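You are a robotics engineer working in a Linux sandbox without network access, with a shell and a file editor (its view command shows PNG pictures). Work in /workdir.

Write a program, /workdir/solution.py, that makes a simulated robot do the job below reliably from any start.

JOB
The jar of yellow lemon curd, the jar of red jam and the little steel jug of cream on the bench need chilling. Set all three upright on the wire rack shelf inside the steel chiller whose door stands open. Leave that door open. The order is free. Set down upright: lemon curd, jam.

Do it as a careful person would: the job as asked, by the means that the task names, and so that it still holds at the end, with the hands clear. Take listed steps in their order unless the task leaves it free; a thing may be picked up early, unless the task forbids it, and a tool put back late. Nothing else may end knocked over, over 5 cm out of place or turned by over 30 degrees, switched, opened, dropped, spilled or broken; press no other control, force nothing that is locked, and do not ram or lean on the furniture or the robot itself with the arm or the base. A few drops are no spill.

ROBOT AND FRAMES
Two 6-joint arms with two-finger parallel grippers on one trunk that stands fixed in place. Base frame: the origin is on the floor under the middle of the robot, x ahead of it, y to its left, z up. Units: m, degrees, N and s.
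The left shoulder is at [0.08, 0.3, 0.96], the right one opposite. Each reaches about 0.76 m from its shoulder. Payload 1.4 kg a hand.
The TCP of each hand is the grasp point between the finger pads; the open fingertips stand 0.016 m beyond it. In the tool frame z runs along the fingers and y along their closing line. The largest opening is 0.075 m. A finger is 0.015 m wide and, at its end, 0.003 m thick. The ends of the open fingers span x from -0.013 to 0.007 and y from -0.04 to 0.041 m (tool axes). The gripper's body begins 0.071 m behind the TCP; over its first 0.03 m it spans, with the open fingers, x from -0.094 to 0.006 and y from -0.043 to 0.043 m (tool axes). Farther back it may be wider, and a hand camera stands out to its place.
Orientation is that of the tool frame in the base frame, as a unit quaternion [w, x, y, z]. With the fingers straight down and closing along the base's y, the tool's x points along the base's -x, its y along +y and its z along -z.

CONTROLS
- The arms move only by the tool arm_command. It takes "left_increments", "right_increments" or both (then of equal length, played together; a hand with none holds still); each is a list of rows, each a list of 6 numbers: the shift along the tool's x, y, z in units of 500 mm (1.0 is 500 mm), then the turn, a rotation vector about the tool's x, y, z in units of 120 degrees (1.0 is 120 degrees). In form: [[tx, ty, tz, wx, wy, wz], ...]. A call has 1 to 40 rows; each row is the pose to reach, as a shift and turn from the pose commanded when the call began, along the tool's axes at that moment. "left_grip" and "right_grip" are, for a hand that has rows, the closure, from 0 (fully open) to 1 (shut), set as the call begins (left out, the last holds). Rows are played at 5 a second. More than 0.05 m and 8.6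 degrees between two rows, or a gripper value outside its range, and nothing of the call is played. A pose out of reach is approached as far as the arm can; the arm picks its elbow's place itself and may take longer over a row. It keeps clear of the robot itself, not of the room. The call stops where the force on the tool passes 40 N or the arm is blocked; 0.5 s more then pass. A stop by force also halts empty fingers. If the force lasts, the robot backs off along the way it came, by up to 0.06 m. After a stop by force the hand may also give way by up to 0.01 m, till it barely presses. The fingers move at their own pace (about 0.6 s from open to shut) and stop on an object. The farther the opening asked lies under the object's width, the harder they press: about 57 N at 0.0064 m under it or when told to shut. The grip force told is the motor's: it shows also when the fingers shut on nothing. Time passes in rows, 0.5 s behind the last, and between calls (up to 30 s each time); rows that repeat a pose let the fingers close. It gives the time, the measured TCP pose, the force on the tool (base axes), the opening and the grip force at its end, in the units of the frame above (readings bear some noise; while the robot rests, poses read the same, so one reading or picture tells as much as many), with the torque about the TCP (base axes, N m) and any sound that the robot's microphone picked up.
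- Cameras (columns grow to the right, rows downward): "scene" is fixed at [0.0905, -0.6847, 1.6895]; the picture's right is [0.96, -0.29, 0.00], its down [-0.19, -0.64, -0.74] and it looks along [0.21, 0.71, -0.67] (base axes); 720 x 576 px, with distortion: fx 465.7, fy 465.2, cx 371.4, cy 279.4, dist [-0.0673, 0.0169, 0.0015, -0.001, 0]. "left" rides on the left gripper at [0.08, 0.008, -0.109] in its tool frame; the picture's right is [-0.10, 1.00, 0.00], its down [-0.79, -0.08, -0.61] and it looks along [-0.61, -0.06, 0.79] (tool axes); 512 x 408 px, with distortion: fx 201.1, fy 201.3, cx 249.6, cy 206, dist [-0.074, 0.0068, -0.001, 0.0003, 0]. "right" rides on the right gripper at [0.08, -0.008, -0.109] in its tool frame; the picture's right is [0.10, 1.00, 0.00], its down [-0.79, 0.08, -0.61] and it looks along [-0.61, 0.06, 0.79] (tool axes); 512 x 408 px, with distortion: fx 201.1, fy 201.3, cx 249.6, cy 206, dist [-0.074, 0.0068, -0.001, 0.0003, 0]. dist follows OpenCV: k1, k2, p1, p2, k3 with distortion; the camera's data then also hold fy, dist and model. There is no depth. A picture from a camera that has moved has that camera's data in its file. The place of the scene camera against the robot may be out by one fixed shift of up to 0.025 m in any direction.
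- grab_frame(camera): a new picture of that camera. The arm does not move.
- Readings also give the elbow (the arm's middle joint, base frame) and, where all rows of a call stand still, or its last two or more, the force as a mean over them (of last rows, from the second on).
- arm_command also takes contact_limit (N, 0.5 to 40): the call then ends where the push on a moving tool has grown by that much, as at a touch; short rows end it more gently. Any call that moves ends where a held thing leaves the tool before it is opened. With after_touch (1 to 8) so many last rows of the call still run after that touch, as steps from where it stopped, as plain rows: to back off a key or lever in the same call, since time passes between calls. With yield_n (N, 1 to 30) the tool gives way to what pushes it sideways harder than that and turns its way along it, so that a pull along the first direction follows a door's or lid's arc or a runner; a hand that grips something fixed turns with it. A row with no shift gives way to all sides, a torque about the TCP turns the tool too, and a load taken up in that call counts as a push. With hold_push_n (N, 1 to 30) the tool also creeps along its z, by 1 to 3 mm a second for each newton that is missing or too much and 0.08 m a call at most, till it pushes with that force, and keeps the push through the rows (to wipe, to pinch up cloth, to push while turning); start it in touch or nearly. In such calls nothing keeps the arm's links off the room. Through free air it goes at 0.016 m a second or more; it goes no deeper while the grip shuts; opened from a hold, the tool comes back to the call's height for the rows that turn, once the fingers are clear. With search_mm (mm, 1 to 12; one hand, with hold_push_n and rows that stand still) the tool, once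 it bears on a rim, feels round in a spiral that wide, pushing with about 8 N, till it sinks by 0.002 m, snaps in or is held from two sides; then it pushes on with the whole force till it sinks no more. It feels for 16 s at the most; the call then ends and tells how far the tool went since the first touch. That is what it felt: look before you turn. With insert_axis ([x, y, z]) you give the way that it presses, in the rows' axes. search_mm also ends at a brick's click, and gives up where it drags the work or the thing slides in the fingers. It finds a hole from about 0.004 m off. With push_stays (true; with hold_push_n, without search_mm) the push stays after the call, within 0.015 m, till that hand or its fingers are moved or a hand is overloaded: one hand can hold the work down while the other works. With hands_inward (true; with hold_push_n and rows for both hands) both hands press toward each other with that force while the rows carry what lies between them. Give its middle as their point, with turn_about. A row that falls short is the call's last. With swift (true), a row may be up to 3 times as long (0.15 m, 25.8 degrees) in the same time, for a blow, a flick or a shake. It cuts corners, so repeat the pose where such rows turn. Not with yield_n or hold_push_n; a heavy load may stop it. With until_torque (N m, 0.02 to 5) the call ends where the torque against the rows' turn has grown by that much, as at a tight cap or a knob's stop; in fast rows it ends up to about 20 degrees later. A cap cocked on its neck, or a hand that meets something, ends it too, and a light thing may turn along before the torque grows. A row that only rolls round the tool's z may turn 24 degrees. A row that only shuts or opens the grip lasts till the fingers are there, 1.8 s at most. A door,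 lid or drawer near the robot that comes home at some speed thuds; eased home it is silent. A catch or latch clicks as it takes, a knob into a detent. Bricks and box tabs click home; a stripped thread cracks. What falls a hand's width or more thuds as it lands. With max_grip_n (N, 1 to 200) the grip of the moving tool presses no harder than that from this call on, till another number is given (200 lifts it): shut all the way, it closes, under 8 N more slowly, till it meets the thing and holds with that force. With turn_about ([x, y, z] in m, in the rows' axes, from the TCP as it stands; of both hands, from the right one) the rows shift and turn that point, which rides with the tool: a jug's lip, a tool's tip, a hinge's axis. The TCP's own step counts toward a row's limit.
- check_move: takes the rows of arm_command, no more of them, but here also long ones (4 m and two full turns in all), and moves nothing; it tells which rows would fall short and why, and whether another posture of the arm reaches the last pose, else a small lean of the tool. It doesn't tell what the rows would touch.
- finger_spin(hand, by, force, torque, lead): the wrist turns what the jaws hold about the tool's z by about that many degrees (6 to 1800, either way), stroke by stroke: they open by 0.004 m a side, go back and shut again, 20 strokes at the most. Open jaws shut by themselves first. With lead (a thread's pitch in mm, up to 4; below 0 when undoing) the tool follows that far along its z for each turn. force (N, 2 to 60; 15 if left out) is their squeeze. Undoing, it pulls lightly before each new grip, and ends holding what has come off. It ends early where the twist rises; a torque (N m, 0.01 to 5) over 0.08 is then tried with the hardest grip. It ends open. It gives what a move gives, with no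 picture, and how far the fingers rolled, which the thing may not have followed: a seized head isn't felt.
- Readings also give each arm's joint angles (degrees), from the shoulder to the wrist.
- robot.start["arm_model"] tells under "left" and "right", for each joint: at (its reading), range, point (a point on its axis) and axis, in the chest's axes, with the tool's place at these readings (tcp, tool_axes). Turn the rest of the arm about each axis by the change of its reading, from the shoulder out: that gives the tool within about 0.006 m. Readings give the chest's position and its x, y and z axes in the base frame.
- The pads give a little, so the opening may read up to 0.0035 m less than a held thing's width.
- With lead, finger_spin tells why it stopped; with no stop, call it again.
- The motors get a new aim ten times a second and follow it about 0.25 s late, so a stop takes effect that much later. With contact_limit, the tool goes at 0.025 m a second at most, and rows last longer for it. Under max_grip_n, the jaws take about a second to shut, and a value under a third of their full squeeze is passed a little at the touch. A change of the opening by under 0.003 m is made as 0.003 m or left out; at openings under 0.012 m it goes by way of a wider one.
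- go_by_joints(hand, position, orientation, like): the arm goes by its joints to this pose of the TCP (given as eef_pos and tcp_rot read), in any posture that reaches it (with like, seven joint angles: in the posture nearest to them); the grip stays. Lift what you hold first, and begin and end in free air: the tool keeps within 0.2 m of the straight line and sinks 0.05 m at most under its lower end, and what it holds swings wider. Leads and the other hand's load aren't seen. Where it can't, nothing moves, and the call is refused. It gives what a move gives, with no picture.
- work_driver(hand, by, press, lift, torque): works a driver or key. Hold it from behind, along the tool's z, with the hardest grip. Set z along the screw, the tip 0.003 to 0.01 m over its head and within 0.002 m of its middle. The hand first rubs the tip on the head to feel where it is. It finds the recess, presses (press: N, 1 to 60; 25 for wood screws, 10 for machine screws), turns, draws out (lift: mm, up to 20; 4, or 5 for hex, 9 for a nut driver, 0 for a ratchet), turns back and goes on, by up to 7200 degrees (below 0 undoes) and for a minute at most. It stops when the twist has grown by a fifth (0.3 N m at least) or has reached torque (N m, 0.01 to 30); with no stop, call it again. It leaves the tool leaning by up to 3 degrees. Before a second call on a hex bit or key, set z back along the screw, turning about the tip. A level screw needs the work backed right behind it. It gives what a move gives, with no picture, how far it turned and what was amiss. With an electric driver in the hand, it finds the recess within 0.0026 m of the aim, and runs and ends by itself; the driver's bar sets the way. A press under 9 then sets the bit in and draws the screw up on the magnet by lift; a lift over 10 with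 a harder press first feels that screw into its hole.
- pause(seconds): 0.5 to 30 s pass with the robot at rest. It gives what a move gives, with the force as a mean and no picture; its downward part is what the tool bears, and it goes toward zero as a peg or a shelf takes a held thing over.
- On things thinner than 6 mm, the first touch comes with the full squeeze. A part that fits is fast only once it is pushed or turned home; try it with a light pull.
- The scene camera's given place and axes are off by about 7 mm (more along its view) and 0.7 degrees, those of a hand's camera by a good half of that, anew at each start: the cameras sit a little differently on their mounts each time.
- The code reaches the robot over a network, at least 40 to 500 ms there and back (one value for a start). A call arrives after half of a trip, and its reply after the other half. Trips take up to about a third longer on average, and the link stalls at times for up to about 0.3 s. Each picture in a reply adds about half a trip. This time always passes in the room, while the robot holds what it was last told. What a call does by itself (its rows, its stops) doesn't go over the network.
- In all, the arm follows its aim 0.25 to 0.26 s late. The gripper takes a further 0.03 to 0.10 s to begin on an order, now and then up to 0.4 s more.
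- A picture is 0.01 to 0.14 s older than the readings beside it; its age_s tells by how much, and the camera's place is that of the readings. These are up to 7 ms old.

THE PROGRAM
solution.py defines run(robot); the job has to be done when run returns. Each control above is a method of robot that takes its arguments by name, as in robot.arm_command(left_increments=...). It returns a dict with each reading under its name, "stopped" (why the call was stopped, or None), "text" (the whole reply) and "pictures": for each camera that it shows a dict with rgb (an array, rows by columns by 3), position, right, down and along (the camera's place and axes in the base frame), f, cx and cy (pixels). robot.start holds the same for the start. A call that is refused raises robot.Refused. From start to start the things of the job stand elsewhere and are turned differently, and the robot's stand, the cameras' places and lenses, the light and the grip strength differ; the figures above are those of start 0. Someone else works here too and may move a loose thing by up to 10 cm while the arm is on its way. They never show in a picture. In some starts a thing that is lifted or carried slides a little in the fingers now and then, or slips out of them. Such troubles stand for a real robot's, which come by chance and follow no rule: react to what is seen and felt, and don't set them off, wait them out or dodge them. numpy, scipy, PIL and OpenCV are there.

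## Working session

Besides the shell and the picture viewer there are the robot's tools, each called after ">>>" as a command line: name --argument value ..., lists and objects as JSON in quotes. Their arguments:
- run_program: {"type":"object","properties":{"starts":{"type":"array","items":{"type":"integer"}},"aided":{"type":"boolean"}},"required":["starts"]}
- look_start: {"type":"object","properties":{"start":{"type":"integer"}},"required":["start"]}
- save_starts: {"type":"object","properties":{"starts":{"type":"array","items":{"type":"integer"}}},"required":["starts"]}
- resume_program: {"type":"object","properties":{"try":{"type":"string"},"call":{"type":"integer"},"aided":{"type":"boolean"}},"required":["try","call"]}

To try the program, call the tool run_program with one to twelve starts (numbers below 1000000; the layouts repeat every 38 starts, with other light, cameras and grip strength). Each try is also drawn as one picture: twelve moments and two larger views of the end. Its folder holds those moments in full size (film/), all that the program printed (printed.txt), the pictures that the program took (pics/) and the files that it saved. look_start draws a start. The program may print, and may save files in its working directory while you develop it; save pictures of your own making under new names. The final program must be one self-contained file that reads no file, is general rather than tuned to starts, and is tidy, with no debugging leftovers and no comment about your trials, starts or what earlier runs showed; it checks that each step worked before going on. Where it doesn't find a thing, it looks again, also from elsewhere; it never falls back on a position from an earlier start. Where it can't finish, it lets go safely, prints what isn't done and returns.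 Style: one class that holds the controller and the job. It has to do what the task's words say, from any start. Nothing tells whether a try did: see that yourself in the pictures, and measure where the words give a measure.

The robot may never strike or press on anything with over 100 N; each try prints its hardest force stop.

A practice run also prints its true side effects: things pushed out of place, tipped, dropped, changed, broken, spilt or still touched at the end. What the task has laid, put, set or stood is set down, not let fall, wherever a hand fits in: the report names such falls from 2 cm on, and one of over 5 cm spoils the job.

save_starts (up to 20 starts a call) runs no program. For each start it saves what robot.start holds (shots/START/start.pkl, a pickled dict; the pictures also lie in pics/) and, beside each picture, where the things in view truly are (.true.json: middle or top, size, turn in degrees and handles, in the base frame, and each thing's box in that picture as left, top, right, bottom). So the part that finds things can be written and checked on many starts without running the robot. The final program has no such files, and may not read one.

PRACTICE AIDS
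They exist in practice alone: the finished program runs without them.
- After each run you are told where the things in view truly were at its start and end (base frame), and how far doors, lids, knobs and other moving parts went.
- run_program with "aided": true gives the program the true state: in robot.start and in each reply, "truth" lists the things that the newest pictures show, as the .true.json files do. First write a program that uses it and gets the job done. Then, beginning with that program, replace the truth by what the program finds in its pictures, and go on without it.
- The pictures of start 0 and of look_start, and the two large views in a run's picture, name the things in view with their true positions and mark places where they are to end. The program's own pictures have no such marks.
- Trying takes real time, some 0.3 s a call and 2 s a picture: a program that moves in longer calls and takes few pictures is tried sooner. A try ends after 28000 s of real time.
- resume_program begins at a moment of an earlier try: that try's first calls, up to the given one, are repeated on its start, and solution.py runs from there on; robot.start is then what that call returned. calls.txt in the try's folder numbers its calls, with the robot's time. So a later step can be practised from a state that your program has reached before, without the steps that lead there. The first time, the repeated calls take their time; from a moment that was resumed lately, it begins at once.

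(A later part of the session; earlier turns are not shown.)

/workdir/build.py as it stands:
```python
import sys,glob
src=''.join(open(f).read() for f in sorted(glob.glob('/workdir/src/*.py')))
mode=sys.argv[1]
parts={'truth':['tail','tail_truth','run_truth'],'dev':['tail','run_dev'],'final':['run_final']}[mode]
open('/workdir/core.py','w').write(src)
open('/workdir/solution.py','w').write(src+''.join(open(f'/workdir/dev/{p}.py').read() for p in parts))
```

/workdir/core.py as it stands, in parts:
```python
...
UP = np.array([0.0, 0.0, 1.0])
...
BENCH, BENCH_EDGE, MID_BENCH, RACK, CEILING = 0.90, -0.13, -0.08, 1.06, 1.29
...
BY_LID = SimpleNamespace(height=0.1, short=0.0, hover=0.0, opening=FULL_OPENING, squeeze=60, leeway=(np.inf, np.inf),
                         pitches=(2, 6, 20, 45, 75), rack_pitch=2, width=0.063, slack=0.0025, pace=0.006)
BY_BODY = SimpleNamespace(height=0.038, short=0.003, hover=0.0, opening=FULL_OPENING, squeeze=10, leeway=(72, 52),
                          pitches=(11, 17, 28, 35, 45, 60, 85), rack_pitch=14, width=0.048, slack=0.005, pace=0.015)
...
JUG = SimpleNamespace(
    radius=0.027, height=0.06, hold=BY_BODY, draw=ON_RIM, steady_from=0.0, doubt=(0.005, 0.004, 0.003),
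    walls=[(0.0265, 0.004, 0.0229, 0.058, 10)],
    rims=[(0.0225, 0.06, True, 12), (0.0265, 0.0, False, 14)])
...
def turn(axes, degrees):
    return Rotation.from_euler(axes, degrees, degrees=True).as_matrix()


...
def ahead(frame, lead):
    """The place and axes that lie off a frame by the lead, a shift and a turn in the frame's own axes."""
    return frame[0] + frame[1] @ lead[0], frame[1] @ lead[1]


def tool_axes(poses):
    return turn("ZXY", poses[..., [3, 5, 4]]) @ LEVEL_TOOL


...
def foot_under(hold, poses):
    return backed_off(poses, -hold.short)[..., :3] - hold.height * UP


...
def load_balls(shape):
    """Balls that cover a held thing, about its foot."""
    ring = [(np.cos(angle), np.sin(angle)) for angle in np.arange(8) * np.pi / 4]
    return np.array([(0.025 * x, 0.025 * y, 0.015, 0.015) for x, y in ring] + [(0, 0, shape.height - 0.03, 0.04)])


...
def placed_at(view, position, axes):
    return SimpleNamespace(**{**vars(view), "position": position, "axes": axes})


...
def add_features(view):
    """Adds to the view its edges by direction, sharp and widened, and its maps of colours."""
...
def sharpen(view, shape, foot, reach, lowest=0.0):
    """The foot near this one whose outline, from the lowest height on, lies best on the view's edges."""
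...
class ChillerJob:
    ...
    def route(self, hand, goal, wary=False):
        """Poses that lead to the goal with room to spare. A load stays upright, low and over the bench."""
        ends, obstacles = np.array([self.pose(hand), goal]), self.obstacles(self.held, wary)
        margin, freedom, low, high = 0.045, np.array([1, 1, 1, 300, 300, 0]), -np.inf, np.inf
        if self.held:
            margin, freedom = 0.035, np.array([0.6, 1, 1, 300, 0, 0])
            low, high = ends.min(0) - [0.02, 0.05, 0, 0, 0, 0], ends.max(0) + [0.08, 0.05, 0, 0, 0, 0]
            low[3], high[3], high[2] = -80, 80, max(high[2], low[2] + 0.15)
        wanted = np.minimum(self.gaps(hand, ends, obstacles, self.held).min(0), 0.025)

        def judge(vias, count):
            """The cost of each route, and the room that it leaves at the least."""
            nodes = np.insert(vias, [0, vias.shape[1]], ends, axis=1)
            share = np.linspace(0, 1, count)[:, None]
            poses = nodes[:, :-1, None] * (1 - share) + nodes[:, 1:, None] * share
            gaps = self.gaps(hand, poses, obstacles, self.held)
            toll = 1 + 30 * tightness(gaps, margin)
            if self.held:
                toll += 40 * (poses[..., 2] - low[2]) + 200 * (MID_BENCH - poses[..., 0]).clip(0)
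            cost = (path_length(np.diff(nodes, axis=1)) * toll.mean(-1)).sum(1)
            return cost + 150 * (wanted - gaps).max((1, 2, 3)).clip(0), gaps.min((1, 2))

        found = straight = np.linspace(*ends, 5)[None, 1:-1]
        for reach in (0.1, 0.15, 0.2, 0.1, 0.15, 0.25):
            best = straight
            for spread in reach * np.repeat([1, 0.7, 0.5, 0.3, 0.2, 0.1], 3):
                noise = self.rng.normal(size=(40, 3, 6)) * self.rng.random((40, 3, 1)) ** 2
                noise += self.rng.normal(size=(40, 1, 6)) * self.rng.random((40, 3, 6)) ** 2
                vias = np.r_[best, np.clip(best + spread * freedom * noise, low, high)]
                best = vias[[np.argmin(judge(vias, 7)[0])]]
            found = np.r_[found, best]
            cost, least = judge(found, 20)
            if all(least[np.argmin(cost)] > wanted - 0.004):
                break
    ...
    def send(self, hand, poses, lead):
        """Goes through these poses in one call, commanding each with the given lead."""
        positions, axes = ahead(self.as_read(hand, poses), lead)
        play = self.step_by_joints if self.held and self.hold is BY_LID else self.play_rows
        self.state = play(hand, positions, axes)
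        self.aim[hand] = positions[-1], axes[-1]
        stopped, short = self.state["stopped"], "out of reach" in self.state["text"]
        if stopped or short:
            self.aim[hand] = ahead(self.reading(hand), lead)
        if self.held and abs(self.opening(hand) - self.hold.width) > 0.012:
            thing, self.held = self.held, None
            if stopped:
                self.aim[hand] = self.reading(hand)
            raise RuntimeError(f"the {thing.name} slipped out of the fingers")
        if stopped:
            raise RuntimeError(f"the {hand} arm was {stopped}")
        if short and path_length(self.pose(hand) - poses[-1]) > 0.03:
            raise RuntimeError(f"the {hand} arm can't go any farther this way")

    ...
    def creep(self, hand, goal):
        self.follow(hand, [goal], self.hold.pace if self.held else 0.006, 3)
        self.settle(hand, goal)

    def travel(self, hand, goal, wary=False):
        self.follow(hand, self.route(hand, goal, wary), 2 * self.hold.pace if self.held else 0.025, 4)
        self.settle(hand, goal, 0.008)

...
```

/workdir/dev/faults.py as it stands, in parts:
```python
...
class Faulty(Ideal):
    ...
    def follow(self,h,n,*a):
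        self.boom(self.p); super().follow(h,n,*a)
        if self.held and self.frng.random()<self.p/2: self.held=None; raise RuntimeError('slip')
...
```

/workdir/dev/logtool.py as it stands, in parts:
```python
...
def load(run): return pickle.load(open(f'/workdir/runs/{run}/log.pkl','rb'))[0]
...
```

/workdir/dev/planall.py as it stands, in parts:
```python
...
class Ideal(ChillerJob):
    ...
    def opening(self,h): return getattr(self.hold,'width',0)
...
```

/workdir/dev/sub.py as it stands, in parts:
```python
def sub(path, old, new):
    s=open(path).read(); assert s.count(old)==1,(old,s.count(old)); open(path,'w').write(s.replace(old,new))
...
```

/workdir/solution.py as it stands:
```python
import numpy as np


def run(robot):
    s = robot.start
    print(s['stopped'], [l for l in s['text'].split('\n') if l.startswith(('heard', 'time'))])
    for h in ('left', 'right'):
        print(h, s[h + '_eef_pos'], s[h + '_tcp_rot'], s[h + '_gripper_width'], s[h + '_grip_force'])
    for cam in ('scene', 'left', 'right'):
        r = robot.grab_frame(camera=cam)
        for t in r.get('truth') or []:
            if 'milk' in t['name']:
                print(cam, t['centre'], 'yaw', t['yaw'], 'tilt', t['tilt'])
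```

>>> resume_program --try "057_start1015" --call 345 --aided true

```text
start 1015: the program ran to its end; ended at 471 s after 3 calls; force stops 0; side effects: none; picture: runs/062_start1015/film.png
truly, at the start (base frame, m): little milk jug middle [0.454, -0.159, 0.93], turned -86.0 degrees; blast chiller shelf top [0.65, 0.24, 1.06], turned 90.0 degrees; lemon curd jar middle [0.413, -0.003, 0.957], turned -106.0 degrees; strawberry jam jar middle [0.416, -0.266, 0.957], turned -168.0 degrees; left dough roll middle [0.4, -0.399, 0.92], turned 90.0 degrees; small dough roll tray middle [0.4, -0.449, 0.906], turned -90.0 degrees; right dough roll middle [0.4, -0.499, 0.92], turned 90.0 degrees; spare lids drawer middle [0.524, 0.23, 0.711], slid to 0.0 (shut 0.0, open 0.42); blast chiller door middle [0.196, 0.469, 1.105], turned to 90.0 degrees (shut 0.0, open 100.0); dough prover door middle [0.498, -0.351, 1.106], turned to 0.0 degrees (shut 0.0, open 100.0); prover water dish middle [0.59, -0.44, 0.968], turned 90.0 degrees; water jug middle [0.436, -0.697, 0.965], turned -130.0 degrees; bulk cupboard left door middle [0.378, -0.308, 0.501], turned to 0.0 degrees (shut 0.0, open 100.0)
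truly, at the end (base frame, m): little milk jug middle [0.437, -0.106, 0.93], turned -51.0 degrees; lemon curd jar middle [0.557, 0.364, 1.117], turned -98.0 degrees; strawberry jam jar middle [0.551, 0.115, 1.117], turned -149.0 degrees; dough prover door middle [0.498, -0.351, 1.106], turned to 0.0 degrees (shut 0.0, open 100.0); left dough roll middle [0.4, -0.399, 0.92], turned 90.0 degrees; small dough roll tray middle [0.4, -0.449, 0.906], turned -90.0 degrees; prover water dish middle [0.59, -0.44, 0.968], turned 90.0 degrees; right dough roll middle [0.4, -0.499, 0.92], turned 90.0 degrees; blast chiller switch middle [0.475, 0.07, 1.346], turned to 0.0 degrees (shut 0.0, open 24.0)
truly, parts that move: spare lids drawer slides from 0 (shut) to 420 (open) mm: 0 at the start, 0 to 0 on the way, 0 at the end; blast chiller door turns from 0 (shut) to 100 (open) degrees: 90 at the start, 90 to 90 on the way, 90 at the end; dough prover door turns from 0 (shut) to 100 (open) degrees: 0 at the start, 0 to 0 on the way, 0 at the end; bulk cupboard left door turns from 0 (shut) to 100 (open) degrees: 0 at the start, 0 to 0 on the way, 0 at the end; blast chiller switch turns from 0 (shut) to 24 (open) degrees: 0 at the start, 0 to 0 on the way, 0 at the end; mint leaves drawer slides from 0 (shut) to 115 (open) mm: 0 at the start, 0 to 0 on the way, 0 at the end; dough prover switch turns from 0 (shut) to 24 (open) degrees: 0 at the start, 0 to 0 on the way, 0 at the end
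None ['time_s: 469.8']
left [0.4003, -0.1649, 0.9908] [0.644, 0.113, 0.748, -0.113] 0.0 0.0
right [0.2238, -0.2635, 1.0825] [0.427, -0.227, 0.87, 0.097] 0.0746 0.0
scene [0.437, -0.106, 0.93] yaw -51.0 tilt 0
left [0.437, -0.106, 0.93] yaw -51.0 tilt 0
right [0.437, -0.106, 0.93] yaw -51.0 tilt 0
```

>>> resume_program --try "057_start1015" --call 448 --aided true

```text
start 1015: the program ran to its end; ended at 618 s after 3 calls; force stops 0; side effects: none; picture: runs/063_start1015/film.png
truly, at the start (base frame, m): little milk jug middle [0.454, -0.159, 0.93], turned -86.0 degrees; blast chiller shelf top [0.65, 0.24, 1.06], turned 90.0 degrees; lemon curd jar middle [0.413, -0.003, 0.957], turned -106.0 degrees; strawberry jam jar middle [0.416, -0.266, 0.957], turned -168.0 degrees; left dough roll middle [0.4, -0.399, 0.92], turned 90.0 degrees; small dough roll tray middle [0.4, -0.449, 0.906], turned -90.0 degrees; right dough roll middle [0.4, -0.499, 0.92], turned 90.0 degrees; spare lids drawer middle [0.524, 0.23, 0.711], slid to 0.0 (shut 0.0, open 0.42); blast chiller door middle [0.196, 0.469, 1.105], turned to 90.0 degrees (shut 0.0, open 100.0); dough prover door middle [0.498, -0.351, 1.106], turned to 0.0 degrees (shut 0.0, open 100.0); prover water dish middle [0.59, -0.44, 0.968], turned 90.0 degrees; water jug middle [0.436, -0.697, 0.965], turned -130.0 degrees; bulk cupboard left door middle [0.378, -0.308, 0.501], turned to 0.0 degrees (shut 0.0, open 100.0)
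truly, at the end (base frame, m): little milk jug middle [0.394, -0.042, 0.93], turned -50.0 degrees; blast chiller shelf top [0.65, 0.24, 1.06], turned 90.0 degrees; lemon curd jar middle [0.557, 0.364, 1.117], turned -98.0 degrees; strawberry jam jar middle [0.551, 0.115, 1.117], turned -149.0 degrees; left dough roll middle [0.4, -0.399, 0.92], turned 90.0 degrees; dough prover door middle [0.498, -0.351, 1.106], turned to 0.0 degrees (shut 0.0, open 100.0); small dough roll tray middle [0.4, -0.449, 0.906], turned -90.0 degrees; blast chiller switch middle [0.475, 0.07, 1.346], turned to 0.0 degrees (shut 0.0, open 24.0); right dough roll middle [0.4, -0.499, 0.92], turned 90.0 degrees; spare lids drawer middle [0.524, 0.23, 0.711], slid to 0.0 (shut 0.0, open 0.42); blast chiller door middle [0.196, 0.469, 1.105], turned to 90.0 degrees (shut 0.0, open 100.0); prover water dish middle [0.59, -0.44, 0.968], turned 90.0 degrees
truly, parts that move: spare lids drawer slides from 0 (shut) to 420 (open) mm: 0 at the start, 0 to 0 on the way, 0 at the end; blast chiller door turns from 0 (shut) to 100 (open) degrees: 90 at the start, 90 to 90 on the way, 90 at the end; dough prover door turns from 0 (shut) to 100 (open) degrees: 0 at the start, 0 to 0 on the way, 0 at the end; bulk cupboard left door turns from 0 (shut) to 100 (open) degrees: 0 at the start, 0 to 0 on the way, 0 at the end; blast chiller switch turns from 0 (shut) to 24 (open) degrees: 0 at the start, 0 to 0 on the way, 0 at the end; mint leaves drawer slides from 0 (shut) to 115 (open) mm: 0 at the start, 0 to 0 on the way, 0 at the end; dough prover switch turns from 0 (shut) to 24 (open) degrees: 0 at the start, 0 to 0 on the way, 0 at the end
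None ['time_s: 617.5']
left [0.404, 0.1376, 1.026] [0.642, -0.005, 0.767, -0.018] 0.0007 0.0
right [0.2247, -0.2611, 1.085] [0.427, -0.225, 0.87, 0.1] 0.0746 0.0
scene [0.394, -0.042, 0.93] yaw -50.0 tilt 0
left [0.394, -0.042, 0.93] yaw -50.0 tilt 0
right [0.394, -0.042, 0.93] yaw -50.0 tilt 0
```

```bash
cd /workdir && python build.py final && cat dev/logtool.py && cat > dev/held.py <<'E'
from logtool import *
import glob,os
os.chdir('/workdir')
for f in sorted(glob.glob('runs/05[235]*/log.pkl')):
    log,calls=pickle.load(open(f,'rb'))
    for e in log:
        if e.get('held')=='jug' and e['stage']=='put' and e['camera']!='scene':
            v=add_features(view_of(e)); g=e['grip']; h=e['camera']
            v=placed_at(v,*ahead((g[:3]+UP,tool_axes(g)),e['mount'][h]))
            foot=foot_under(BY_BODY,g)+UP
            r=sharpen(v,JUG,foot-0.004*UP,(0.01,0.004,0.012),0.0)
            d=(r-foot)@turn('z',g[3])
            print(f[9:-8],h[0],f'h{g[3]:.0f} p{g[4]:.0f}',(d*1e3).round(),'tilt',e['truth']['jug'] and e['truth']['jug'][2],'w',e['opening'][h])
E
grep -n "^def " dev/logtool.py
```

```text
import sys,pickle,glob; sys.path.insert(0,'/workdir')
from core import *
np.set_printoptions(suppress=True,linewidth=200,precision=3)
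def load(run): return pickle.load(open(f'/workdir/runs/{run}/log.pkl','rb'))[0]
def rgb(e): return cv2.imdecode(e['picture']['png'],1)
def view(e,features=True):
    p=dict(e['picture'],rgb=rgb(e)); v=make_view(p,e['position'],e['axes'])
    v.free=np.unpackbits(e['free'])[:v.free.size].reshape(v.free.shape); v.fitted=e['fitted']
    return add_features(v) if features else v
def runs(pat='*'): return sorted(f.split('/')[-2] for f in glob.glob(f'/workdir/runs/{pat}/log.pkl'))
def save(ims,name='/tmp/v.png',cols=2):
    h=max(i.shape[0] for i in ims); w=max(i.shape[1] for i in ims); rows=-(-len(ims)//cols)
    o=np.zeros((rows*h,cols*w,3),np.uint8)
    for k,i in enumerate(ims): o[k//cols*h:k//cols*h+i.shape[0],k%cols*w:k%cols*w+i.shape[1]]=i
    cv2.imwrite(name,o[...,::-1])
4:def load(run): return pickle.load(open(f'/workdir/runs/{run}/log.pkl','rb'))[0]
5:def rgb(e): return cv2.imdecode(e['picture']['png'],1)
6:def view(e,features=True):
10:def runs(pat='*'): return sorted(f.split('/')[-2] for f in glob.glob(f'/workdir/runs/{pat}/log.pkl'))
11:def save(ims,name='/tmp/v.png',cols=2):
```

```bash
cd /workdir && sed -i 's/add_features(view_of(e))/view(e)/' dev/held.py && python dev/held.py; echo; grep -h " sag " runs/0[45]*/log.txt | awk '{n=($3=="lemon")?"jar":($3=="jam"?"jar":"jug"); for(i=1;i<=NF;i++) if($i ~ /^\(/){gsub(/[()]/,"",$i); print n,$i; break}}' | sort | uniq -c | sort -k2,2 -k3,3n | awk '{printf "%s:%s×%s ", $2,$3,$1}'
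```

```text
start108 l h30 p17 [ 9.  0. -6.] tilt 9 w 0.0455
start109 l h0 p17 [ 3. -1.  1.] tilt 2 w 0.0482
start111 l h-54 p17 [3. 0. 1.] tilt 4 w 0.0479
start112 l h-18 p11 [-3. -0. -1.] tilt 1 w 0.0456
start113 l h-36 p35 [-4. -0. -3.] tilt 1 w 0.0482
start113 l h-24 p11 [-5. -1. -1.] tilt 1 w 0.0468
start114 r h36 p17 [-6.  1. -2.] tilt 6 w 0.048
start115 l h18 p11 [ 0.  1. -0.] tilt 7 w 0.0458
start120 r h-30 p17 [-2.  1. -0.] tilt 4 w 0.0467
start127 r h36 p11 [-1.  0. -4.] tilt 1 w 0.0488
start147 l h6 p17 [-0. -0. -0.] tilt 4 w 0.0495
start82 l h-36 p28 [-2.  0.  0.] tilt 2 w 0.0475
start82 l h-12 p11 [-5.  0. -5.] tilt 1 w 0.0457
start89 r h36 p11 [-7. -0. -6.] tilt 2 w 0.0476
start116 l h0 p11 [-0. -1. -2.] tilt 4 w 0.0478
start117 l h0 p11 [-2. -0.  3.] tilt 3 w 0.0471
start118 r h30 p11 [-3. -0. -2.] tilt 2 w 0.0462
start119 l h-66 p45 [-1. -0. -8.] tilt 3 w 0.0453
start119 r h42 p17 [-1.  1. -2.] tilt 6 w 0.049
start121 l h36 p17 [ 1. -0. -2.] tilt 2 w 0.0475
start122 r h48 p17 [-2.  0. -4.] tilt 2 w 0.0484
start123 l h30 p11 [-2.  0. -2.] tilt 5 w 0.0471
start158 r h66 p45 [ 1. -0. -1.] tilt 1 w 0.0488
start158 l h12 p11 [-1. -0. -1.] tilt 3 w 0.0467
start165 r h42 p17 [-5.  0. -3.] tilt 4 w 0.0479
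start185 l h6 p17 [ 1. -0.  0.] tilt 3 w 0.0494
start89 r h42 p17 [ 2. -1.  1.] tilt 5 w 0.0496
start141 r h-24 p28 [4. 0. 1.] tilt 2 w 0.048
start141 l h-30 p17 [ 1. -1. -0.] tilt 5 w 0.0466
start146 l h36 p17 [ -5.  -1. -10.] tilt 7 w 0.0449
start151 l h-36 p35 [-3.  0. -3.] tilt 5 w 0.0462
start151 l h-12 p11 [-7. -0. -2.] tilt 1 w 0.0464
start157 l h-72 p45 [ 0. -0. -2.] tilt 3 w 0.0462
start157 r h30 p11 [-4.  0. -2.] tilt 1 w 0.0455
start165 r h42 p17 [-5.  0. -1.] tilt 6 w 0.0479
start203 r h42 p17 [ 1.  1. -0.] tilt 5 w 0.049
start241 l h18 p35 [1. 0. 1.] tilt 2 w 0.0467
start241 l h-30 p17 [-1. -0. -2.] tilt 7 w 0.0463
start89 r h36 p11 [-4. -0. -2.] tilt 1 w 0.0487

jar:-5×3 jar:-4×3 jar:-3×6 jar:-2×7 jar:-1×11 jar:-0×5 jar:0×9 jar:1×19 jar:2×14 jar:3×15 jar:4×17 jar:5×4 jar:6×4 jar:7×1 jar:10×1 jug:-3×5 jug:-2×1 jug:-1×11 jug:-0×2 jug:0×6 jug:1×6 jug:2×18 jug:3×4 jug:4×5 jug:5×1 jug:6×1 jug:8×2 jug:11×2 
```

```bash
cd /workdir && for r in 029_start76 042_start103 043_start77 049_start100 052_start108; do echo $r; grep -A2 "^BY_BODY\|^JUG = " runs/$r/solution.py | cut -c1-200; done; ls runs | awk -F_ '{print $1}' | uniq -c | tail -28 | tr '\n' ';'; for r in runs/04[4-8]* runs/05[01]*; do echo == $r; tail -n 30 $r/printed.txt | cut -c1-170 | head -32; done 2>/dev/null | head -190
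```

```text
029_start76
JUG = SimpleNamespace(
    radius=0.027, height=0.06, grip_height=0.038, grip_short=0.005, grip_width=0.048, grip_slack=0.005,
    steady_from=0.0, doubt=(0.005, 0.004, 0.003), pitch=14, pitches=(11, 17, 28, 35, 45, 60, 85),
042_start103
BY_BODY = SimpleNamespace(height=0.038, short=0.005, opening=FULL_OPENING, width=0.048, slack=0.005, squeeze=15,
                          pitches=(11, 17, 28, 35, 45, 60, 85), rack_pitch=14, leeway=(72, 52), risk=0.0)
BY_TIPS = SimpleNamespace(height=0.039, short=0.024, opening=0.055, width=0.046, slack=0.005, squeeze=15,
--
JUG = SimpleNamespace(
    radius=0.027, height=0.06, holds=(BY_BODY, BY_TIPS), steady_from=0.0, doubt=(0.005, 0.004, 0.003),
    walls=[(0.0265, 0.004, 0.0229, 0.058, 10)],
043_start77
BY_BODY = SimpleNamespace(height=0.038, short=0.005, opening=FULL_OPENING, width=0.048, slack=0.005, squeeze=15,
                          pitches=(11, 17, 28, 35, 45, 60, 85), rack_pitch=14, leeway=(72, 52), risk=0.0)
BY_TIPS = SimpleNamespace(height=0.039, short=0.024, opening=0.055, width=0.046, slack=0.005, squeeze=15,
--
JUG = SimpleNamespace(
    radius=0.027, height=0.06, holds=(BY_BODY,), steady_from=0.0, doubt=(0.005, 0.004, 0.003),
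    walls=[(0.0265, 0.004, 0.0229, 0.058, 10)],
049_start100
BY_BODY = SimpleNamespace(height=0.038, short=0.005, opening=FULL_OPENING, width=0.048, slack=0.005, squeeze=15,
                          pace=0.015, pitches=(11, 17, 28, 35, 45, 60, 85), rack_pitch=14, leeway=(72, 52), risk=0.0)
BY_TIPS = SimpleNamespace(height=0.039, short=0.024, opening=0.055, width=0.046, slack=0.005, squeeze=15,
--
JUG = SimpleNamespace(
    radius=0.027, height=0.06, holds=(BY_BODY,), steady_from=0.0, doubt=(0.005, 0.004, 0.003),
    walls=[(0.0265, 0.004, 0.0229, 0.058, 10)],
052_start108
BY_BODY = SimpleNamespace(height=0.038, short=0.003, hover=0.0, opening=FULL_OPENING, squeeze=10, leeway=(72, 52),
                          pitches=(11, 17, 28, 35, 45, 60, 85), rack_pitch=14, width=0.048, slack=0.005, pace=0.015)
ON_LID = SimpleNamespace(height=0.1226, short=-0.003, hover=0.014, opening=0.0, squeeze=15, leeway=(np.inf, np.inf),
--
JUG = SimpleNamespace(
    radius=0.027, height=0.06, hold=BY_BODY, draw=ON_RIM, steady_from=0.0, doubt=(0.005, 0.004, 0.003),
    walls=[(0.0265, 0.004, 0.0229, 0.058, 10)],
      1 036;      1 037;      1 038;      1 039;      1 040;      1 041;      4 042;     12 043;      1 044;      1 045;      1 046;      1 047;      1 048;     12 049;      1 050;      1 051;     12 052;     12 053;      1 054;      8 055;     12 056;     12 057;      1 058;      1 059;      1 060;      1 061;      1 062;      1 063;== runs/044_start1
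== runs/045_start79
(0.0463, 15.2) (0.0463, 11.2)
.9(0.0454, 14.4) (0.0455, 11.9)
.12(0.0454, 15.3) (0.0456, 6.7)
.4.11.11
(0.0455, 11.5) (0.0442, 52.8) True height 5-5 moved [-3.  1.] tilt 0 yaw -17.0 -22.0
.12.11.12.13.12.10
(0.0456, 10.9) (0.0461, 0.1) False height -3-7 moved [-2.  1.] tilt 0 yaw -22.0 -23.0
.11
(0.0454, 12.0) (0.0433, 0.2) True height 8-59 moved [-1. -4.] tilt 0 yaw -23.0 -17.0
.9
(0.0455, 11.7) (0.0444, 6.2) True height 33-11 moved [-2.  2.] tilt 0 yaw -17.0 -22.0
.9
(0.0455, 11.2) (0.0441, 51.2) True height 167-103 moved [-2.  3.] tilt 3 yaw -22.0 -22.0
Traceback (most recent call last):
  File "solution.py", line 28, in run
    a=x.grip(1,15); b=x.grip(1-(a[0]-UNDER)/.075); fresh=False
                      ~~~~~~^^^^^^^^^^^^^^^^^^^^^
  File "solution.py", line 14, in grip
    def grip(s,c,f=200): s.r=s.robot.arm_command(left_increments=[[0]*6]*5,left_grip=c,max_grip_n=f); return s.wf()
                             ~~~~~~~~~~~~~~~~~~~^^^^^^^^^^^^^^^^^^^^^^^^^^^^^^^^^^^^^^^^^^^^^^^^^^^^
Refused: 1.0133333333333334 is not a number from 0 to 1
== runs/046_start79
(0.0463, 15.5) (0.0463, 15.4)
.15(0.0458, 14.8) (0.0458, 15.4)

(0.0458, 15.4) (0.0442, 0.0) stopped in row 4 (left hand): the held thing left the tool; the commanded pose is now the  height 10-58 moved [5. 3.] tilt 0 yaw -17.0 -26.0
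(0.0463, 15.0) (0.0463, 15.7)
.16
(0.0456, 12.5) (0.0434, 0.0) stopped in row 3 (left hand): the held thing left the tool; the commanded pose is now the  height 80-105 moved [-573. -460.] tilt 95 yaw -26.
== runs/047_start79
[ 0.494 -0.     1.005] 1
(array([0.492, 0.015, 0.93 ]), 0, -49.0)
== runs/048_start79
[ 0.495 -0.001  1.083] 1
(array([0.417, 0.069, 0.02 ]), 95, -99.0)
== runs/050_start79
[-0.007 -0.002  0.013] [ 1.     0.006 -0.   ] 10.262070182742168
lag [2, 6, 5, 6, 9, 15, 19, 24] z -0.016 [-0.7, 0.6, 3.8] [ 0.002 -0.001  0.001]
  hand [-3. -1.  0.] jug [2. 0. 0.] (2, -17.0) [2.5, 0.0, 3.1]
  hand [-6. -1.  0.] jug [0. 0. 0.] (0, -17.0) [5.8, -4.0, 1.7]
  hand [-12.  -1.   0.] jug [-6.  0.  0.] (0, -17.0) [5.2, -3.6, 2.8]
  after [-13.   4.   0.] (0, -16.0)
== runs/051_start94
[ 0.014 -0.     0.036] [ 1.     0.013 -0.   ] 8.421324340539003
push 0.108 [11.  0.  1.] (0, -30.0)
   back [11.  0.  0.]
push 0.085 [ 9. -1.  5.] (10, -27.0)
   back [7. 1. 0.]
push 0.07 [1. 0. 1.] (2, -26.0)
   back [1. 0. 1.]
ahead 0.028 lag [10, 8, 9, 16, 23, 31, 39] z -0.0168 [-1.3, -1.7, 5.2] [0. 0. 0.]
  hand [-4.  0.  0.] jar [-2.  0.  1.] (1, -27.0) [5.2, -0.8, 4.1]
  hand [-12.  -0.   0.] jar [-9.  1.  1.] (2, -27.0) [4.6, -0.4, 2.7]
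  hand [-20.   0.   1.] jar [-17.   1.   1.] (1, -27.0) [4.2, -0.3, 3.6]
  after [-25.   1.   0.] (0, -27.0)
ahead 0.018 lag [2, 2, 9, 16, 23, 31, 39] z -0.0172 [-2.2, -1.6, 6.6] [0.004 0.    0.   ]
  hand [-5. -0.  0.] jar [0. 0. 1.] (2, -27.0) [4.5, -0.6, 4.5]
  hand [-13.  -0.   0.] jar [-7.  0.  1.] (2, -27.0) [3.4, 0.5, 4.1]
  hand [-21.  -1.   0.] jar [-15.   1.   1.] (2, -27.0) [6.8, 0.2, 2.0]
  after [-22.   1.   0.] (0, -27.0)
```

```bash
cd /workdir && cat dev/sub.py && python - <<'E'
from dev.sub import *
sub(A,'''width=0.063, slack=0.0025, pace=0.006)''','''width=0.063, slack=0.0025)''')
sub(A,'''width=0.048, slack=0.005, pace=0.015)''','''width=0.048, slack=0.005)''')
sub(A,'''height=0.038, short=0.003,''','''height=0.038, short=0.0,''')
sub(A,'''    return np.array([(0.025 * x, 0.025 * y, 0.015, 0.015) for x, y in ring] + [(0, 0, shape.height - 0.03, 0.04)])
''','''    top = (0, 0, max(shape.height - 0.03, 0.04), 0.04)
    return np.array([(0.025 * x, 0.025 * y, 0.015, 0.015) for x, y in ring] + [top])
''')
sub(D,'''self.follow(hand, [goal], self.hold.pace if self.held else 0.006, 3)''','''self.follow(hand, [goal], 0.006, 3)''')
sub(D,'''2 * self.hold.pace if self.held else 0.025, 4)''','''0.012 if self.held else 0.025, 4)''')
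sub(D,'''        if self.held and abs(self.opening(hand) - self.hold.width) > 0.012:
''','''        if self.held and (abs(self.opening(hand) - self.hold.width) > 0.012 or "left the tool" in str(stopped)):
''')
sub(D,'''        margin, freedom, low, high = 0.045, np.array([1, 1, 1, 300, 300, 0]), -np.inf, np.inf
        if self.held:
            margin, freedom = 0.035, np.array([0.6, 1, 1, 300, 0, 0])
''','''        margin, freedom, low, high = 0.045, np.array([1, 1, 1, 300, 300, 0]), -np.inf, np.inf
        plain = np.linspace(*ends, 5)[None, 1:-1]
        if self.held:
            margin, freedom = 0.03, np.array([0.6, 1, 1, 300, 0, 0])
''')
sub(D,'''            low[3], high[3], high[2] = -80, 80, max(high[2], low[2] + 0.15)
''','''            low[3], high[3], high[2] = -80, 80, max(high[2], low[2] + 0.15)
            plain = np.linspace(*ends, 4)[None, 1:]
            plain[..., 2] = low[2]
''')
sub(D,'''toll += 40 * (poses[..., 2] - low[2]) + 200 * (MID_BENCH - poses[..., 0]).clip(0)''',
'''toll += 200 * (poses[..., 2] - low[2]).clip(0, 0.04) + 600 * (MID_BENCH - poses[..., 0]).clip(0)''')
sub(D,'''        found = straight = np.linspace(*ends, 5)[None, 1:-1]
        for reach in (0.1, 0.15, 0.2, 0.1, 0.15, 0.25):
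            best = straight
''','''        found = plain
        for reach in (0.1, 0.15, 0.2, 0.1, 0.15, 0.25):
            best = plain
''')
E
grep -n "pace" src/*.py dev/tail.py dev/planall.py dev/fuzz.py dev/faults.py; python build.py dev; cat dev/fuzz.py; ls -la /tmp/problems.pkl
```

```text
def sub(path, old, new):
    s=open(path).read(); assert s.count(old)==1,(old,s.count(old)); open(path,'w').write(s.replace(old,new))
A,B,C,D,T='src/a_geometry.py','src/b_vision.py','src/c_things.py','src/d_job.py','dev/tail.py'
src/a_geometry.py:8:from types import SimpleNamespace
src/a_geometry.py:53:BY_LID = SimpleNamespace(height=0.1, short=0.0, hover=0.0, opening=FULL_OPENING, squeeze=60, leeway=(np.inf, np.inf),
src/a_geometry.py:55:BY_BODY = SimpleNamespace(height=0.038, short=0.0, hover=0.0, opening=FULL_OPENING, squeeze=10, leeway=(72, 52),
src/a_geometry.py:57:ON_LID = SimpleNamespace(height=0.1226, short=0.002, hover=0.014, opening=0.0, squeeze=15, leeway=(np.inf, np.inf),
src/a_geometry.py:59:ON_RIM = SimpleNamespace(height=0.0687, short=-0.016, hover=0.014, opening=0.0, squeeze=15, leeway=(np.inf, np.inf),
src/a_geometry.py:64:JAR = SimpleNamespace(
src/a_geometry.py:68:JUG = SimpleNamespace(
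src/a_geometry.py:122:    return np.concatenate([np.linspace(a, b, int(path_length(b - a) / step) + 2)[1:] for a, b in zip(nodes, nodes[1:])])
src/b_vision.py:67:    return SimpleNamespace(
src/b_vision.py:74:    return SimpleNamespace(**{**vars(view), "position": position, "axes": axes})
src/c_things.py:90:        radius = np.linspace(r0, r1, count)
src/c_things.py:93:            wall, outward = around(view, feet, radius, np.linspace(z0, z1, count), grazing)
src/c_things.py:97:        angle = np.linspace(-1.25, 1.25, count)
src/c_things.py:112:    height, angle = lattice(np.linspace(0.01, 0.055, 5), np.linspace(-0.9, 0.9, 5)).reshape(-1, 2).T
src/c_things.py:143:        steps = best + lattice(*[np.linspace(-size, size, 11)] * 3).reshape(-1, 3)
src/d_job.py:12:        self.things = [SimpleNamespace(name=name, shape=shape, foot=None, handle=0.0, votes=0.0, on_rack=False,
src/d_job.py:92:        plain = np.linspace(*ends, 5)[None, 1:-1]
src/d_job.py:97:            plain = np.linspace(*ends, 4)[None, 1:]
src/d_job.py:104:            share = np.linspace(0, 1, count)[:, None]
src/d_job.py:178:            fading = np.linspace(1, 0, len(part) + 1)[1:, None]
src/d_job.py:204:        poses = self.pose(hand) + np.linspace(0.15, 1, 5)[:, None, None] * steps
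src/d_job.py:410:                yield SimpleNamespace(thing=thing, risk=total.min() + 0.25, hand=hand, hold=hold, grip=grip,
src/d_job.py:421:                yield SimpleNamespace(thing=thing, risk=risks.min(), hand=hand, hold=hold, grip=grip, target=None)
src/d_job.py:445:                moves[thing.name, index] = SimpleNamespace(
dev/planall.py:40:    st=lib.start(s); j=Ideal(SimpleNamespace(start=st,Refused=KeyError)); yaw,o=lib.room(s); j.axes=turn('z',np.degrees(yaw)); j.origin=o
import sys; sys.path.insert(0,'/workdir'); sys.path.insert(0,'/workdir/dev')
from planall import *
import io,contextlib
for seed in range(int(sys.argv[1]),int(sys.argv[2])):
    rng=np.random.default_rng(seed); s=lib.STARTS[seed%len(lib.STARTS)]; t0=time.time(); j=setup(s,True,None)
    name=list(SHAPES)[rng.integers(3)]; f,h=j.truth[name]; r=SHAPES[name].radius
    for _ in range(200):
        a=rng.uniform(0,6.283); g=f+rng.uniform(.03,.1)*np.array([np.cos(a),np.sin(a),0])
        if g[0]>-.13+r and -.62<g[1]<.15 and box_distance(g+.045*UP,FURNITURE[2:])>r+.004 and all(np.linalg.norm((g-o[0])[:2])>r+.045 for n,o in j.truth.items() if n!=name): j.truth[name]=(g,h+rng.uniform(-40,40)); break
    b=io.StringIO()
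    with contextlib.redirect_stdout(b): play(j)
    w=min(j.worst); print(seed,name[:3],j.truth[name][0][:2].round(3),j.out,'' if j.finished else 'UNFINISHED',b.getvalue().replace('\n',' '),f'routes {w[0]*1e3:.0f}/{w[1]}/{w[2]*1e3:.0f} {time.time()-t0:.0f}s',flush=True)
-rw-r--r-- 1 agent agent 722513 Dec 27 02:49 /tmp/problems.pkl
```

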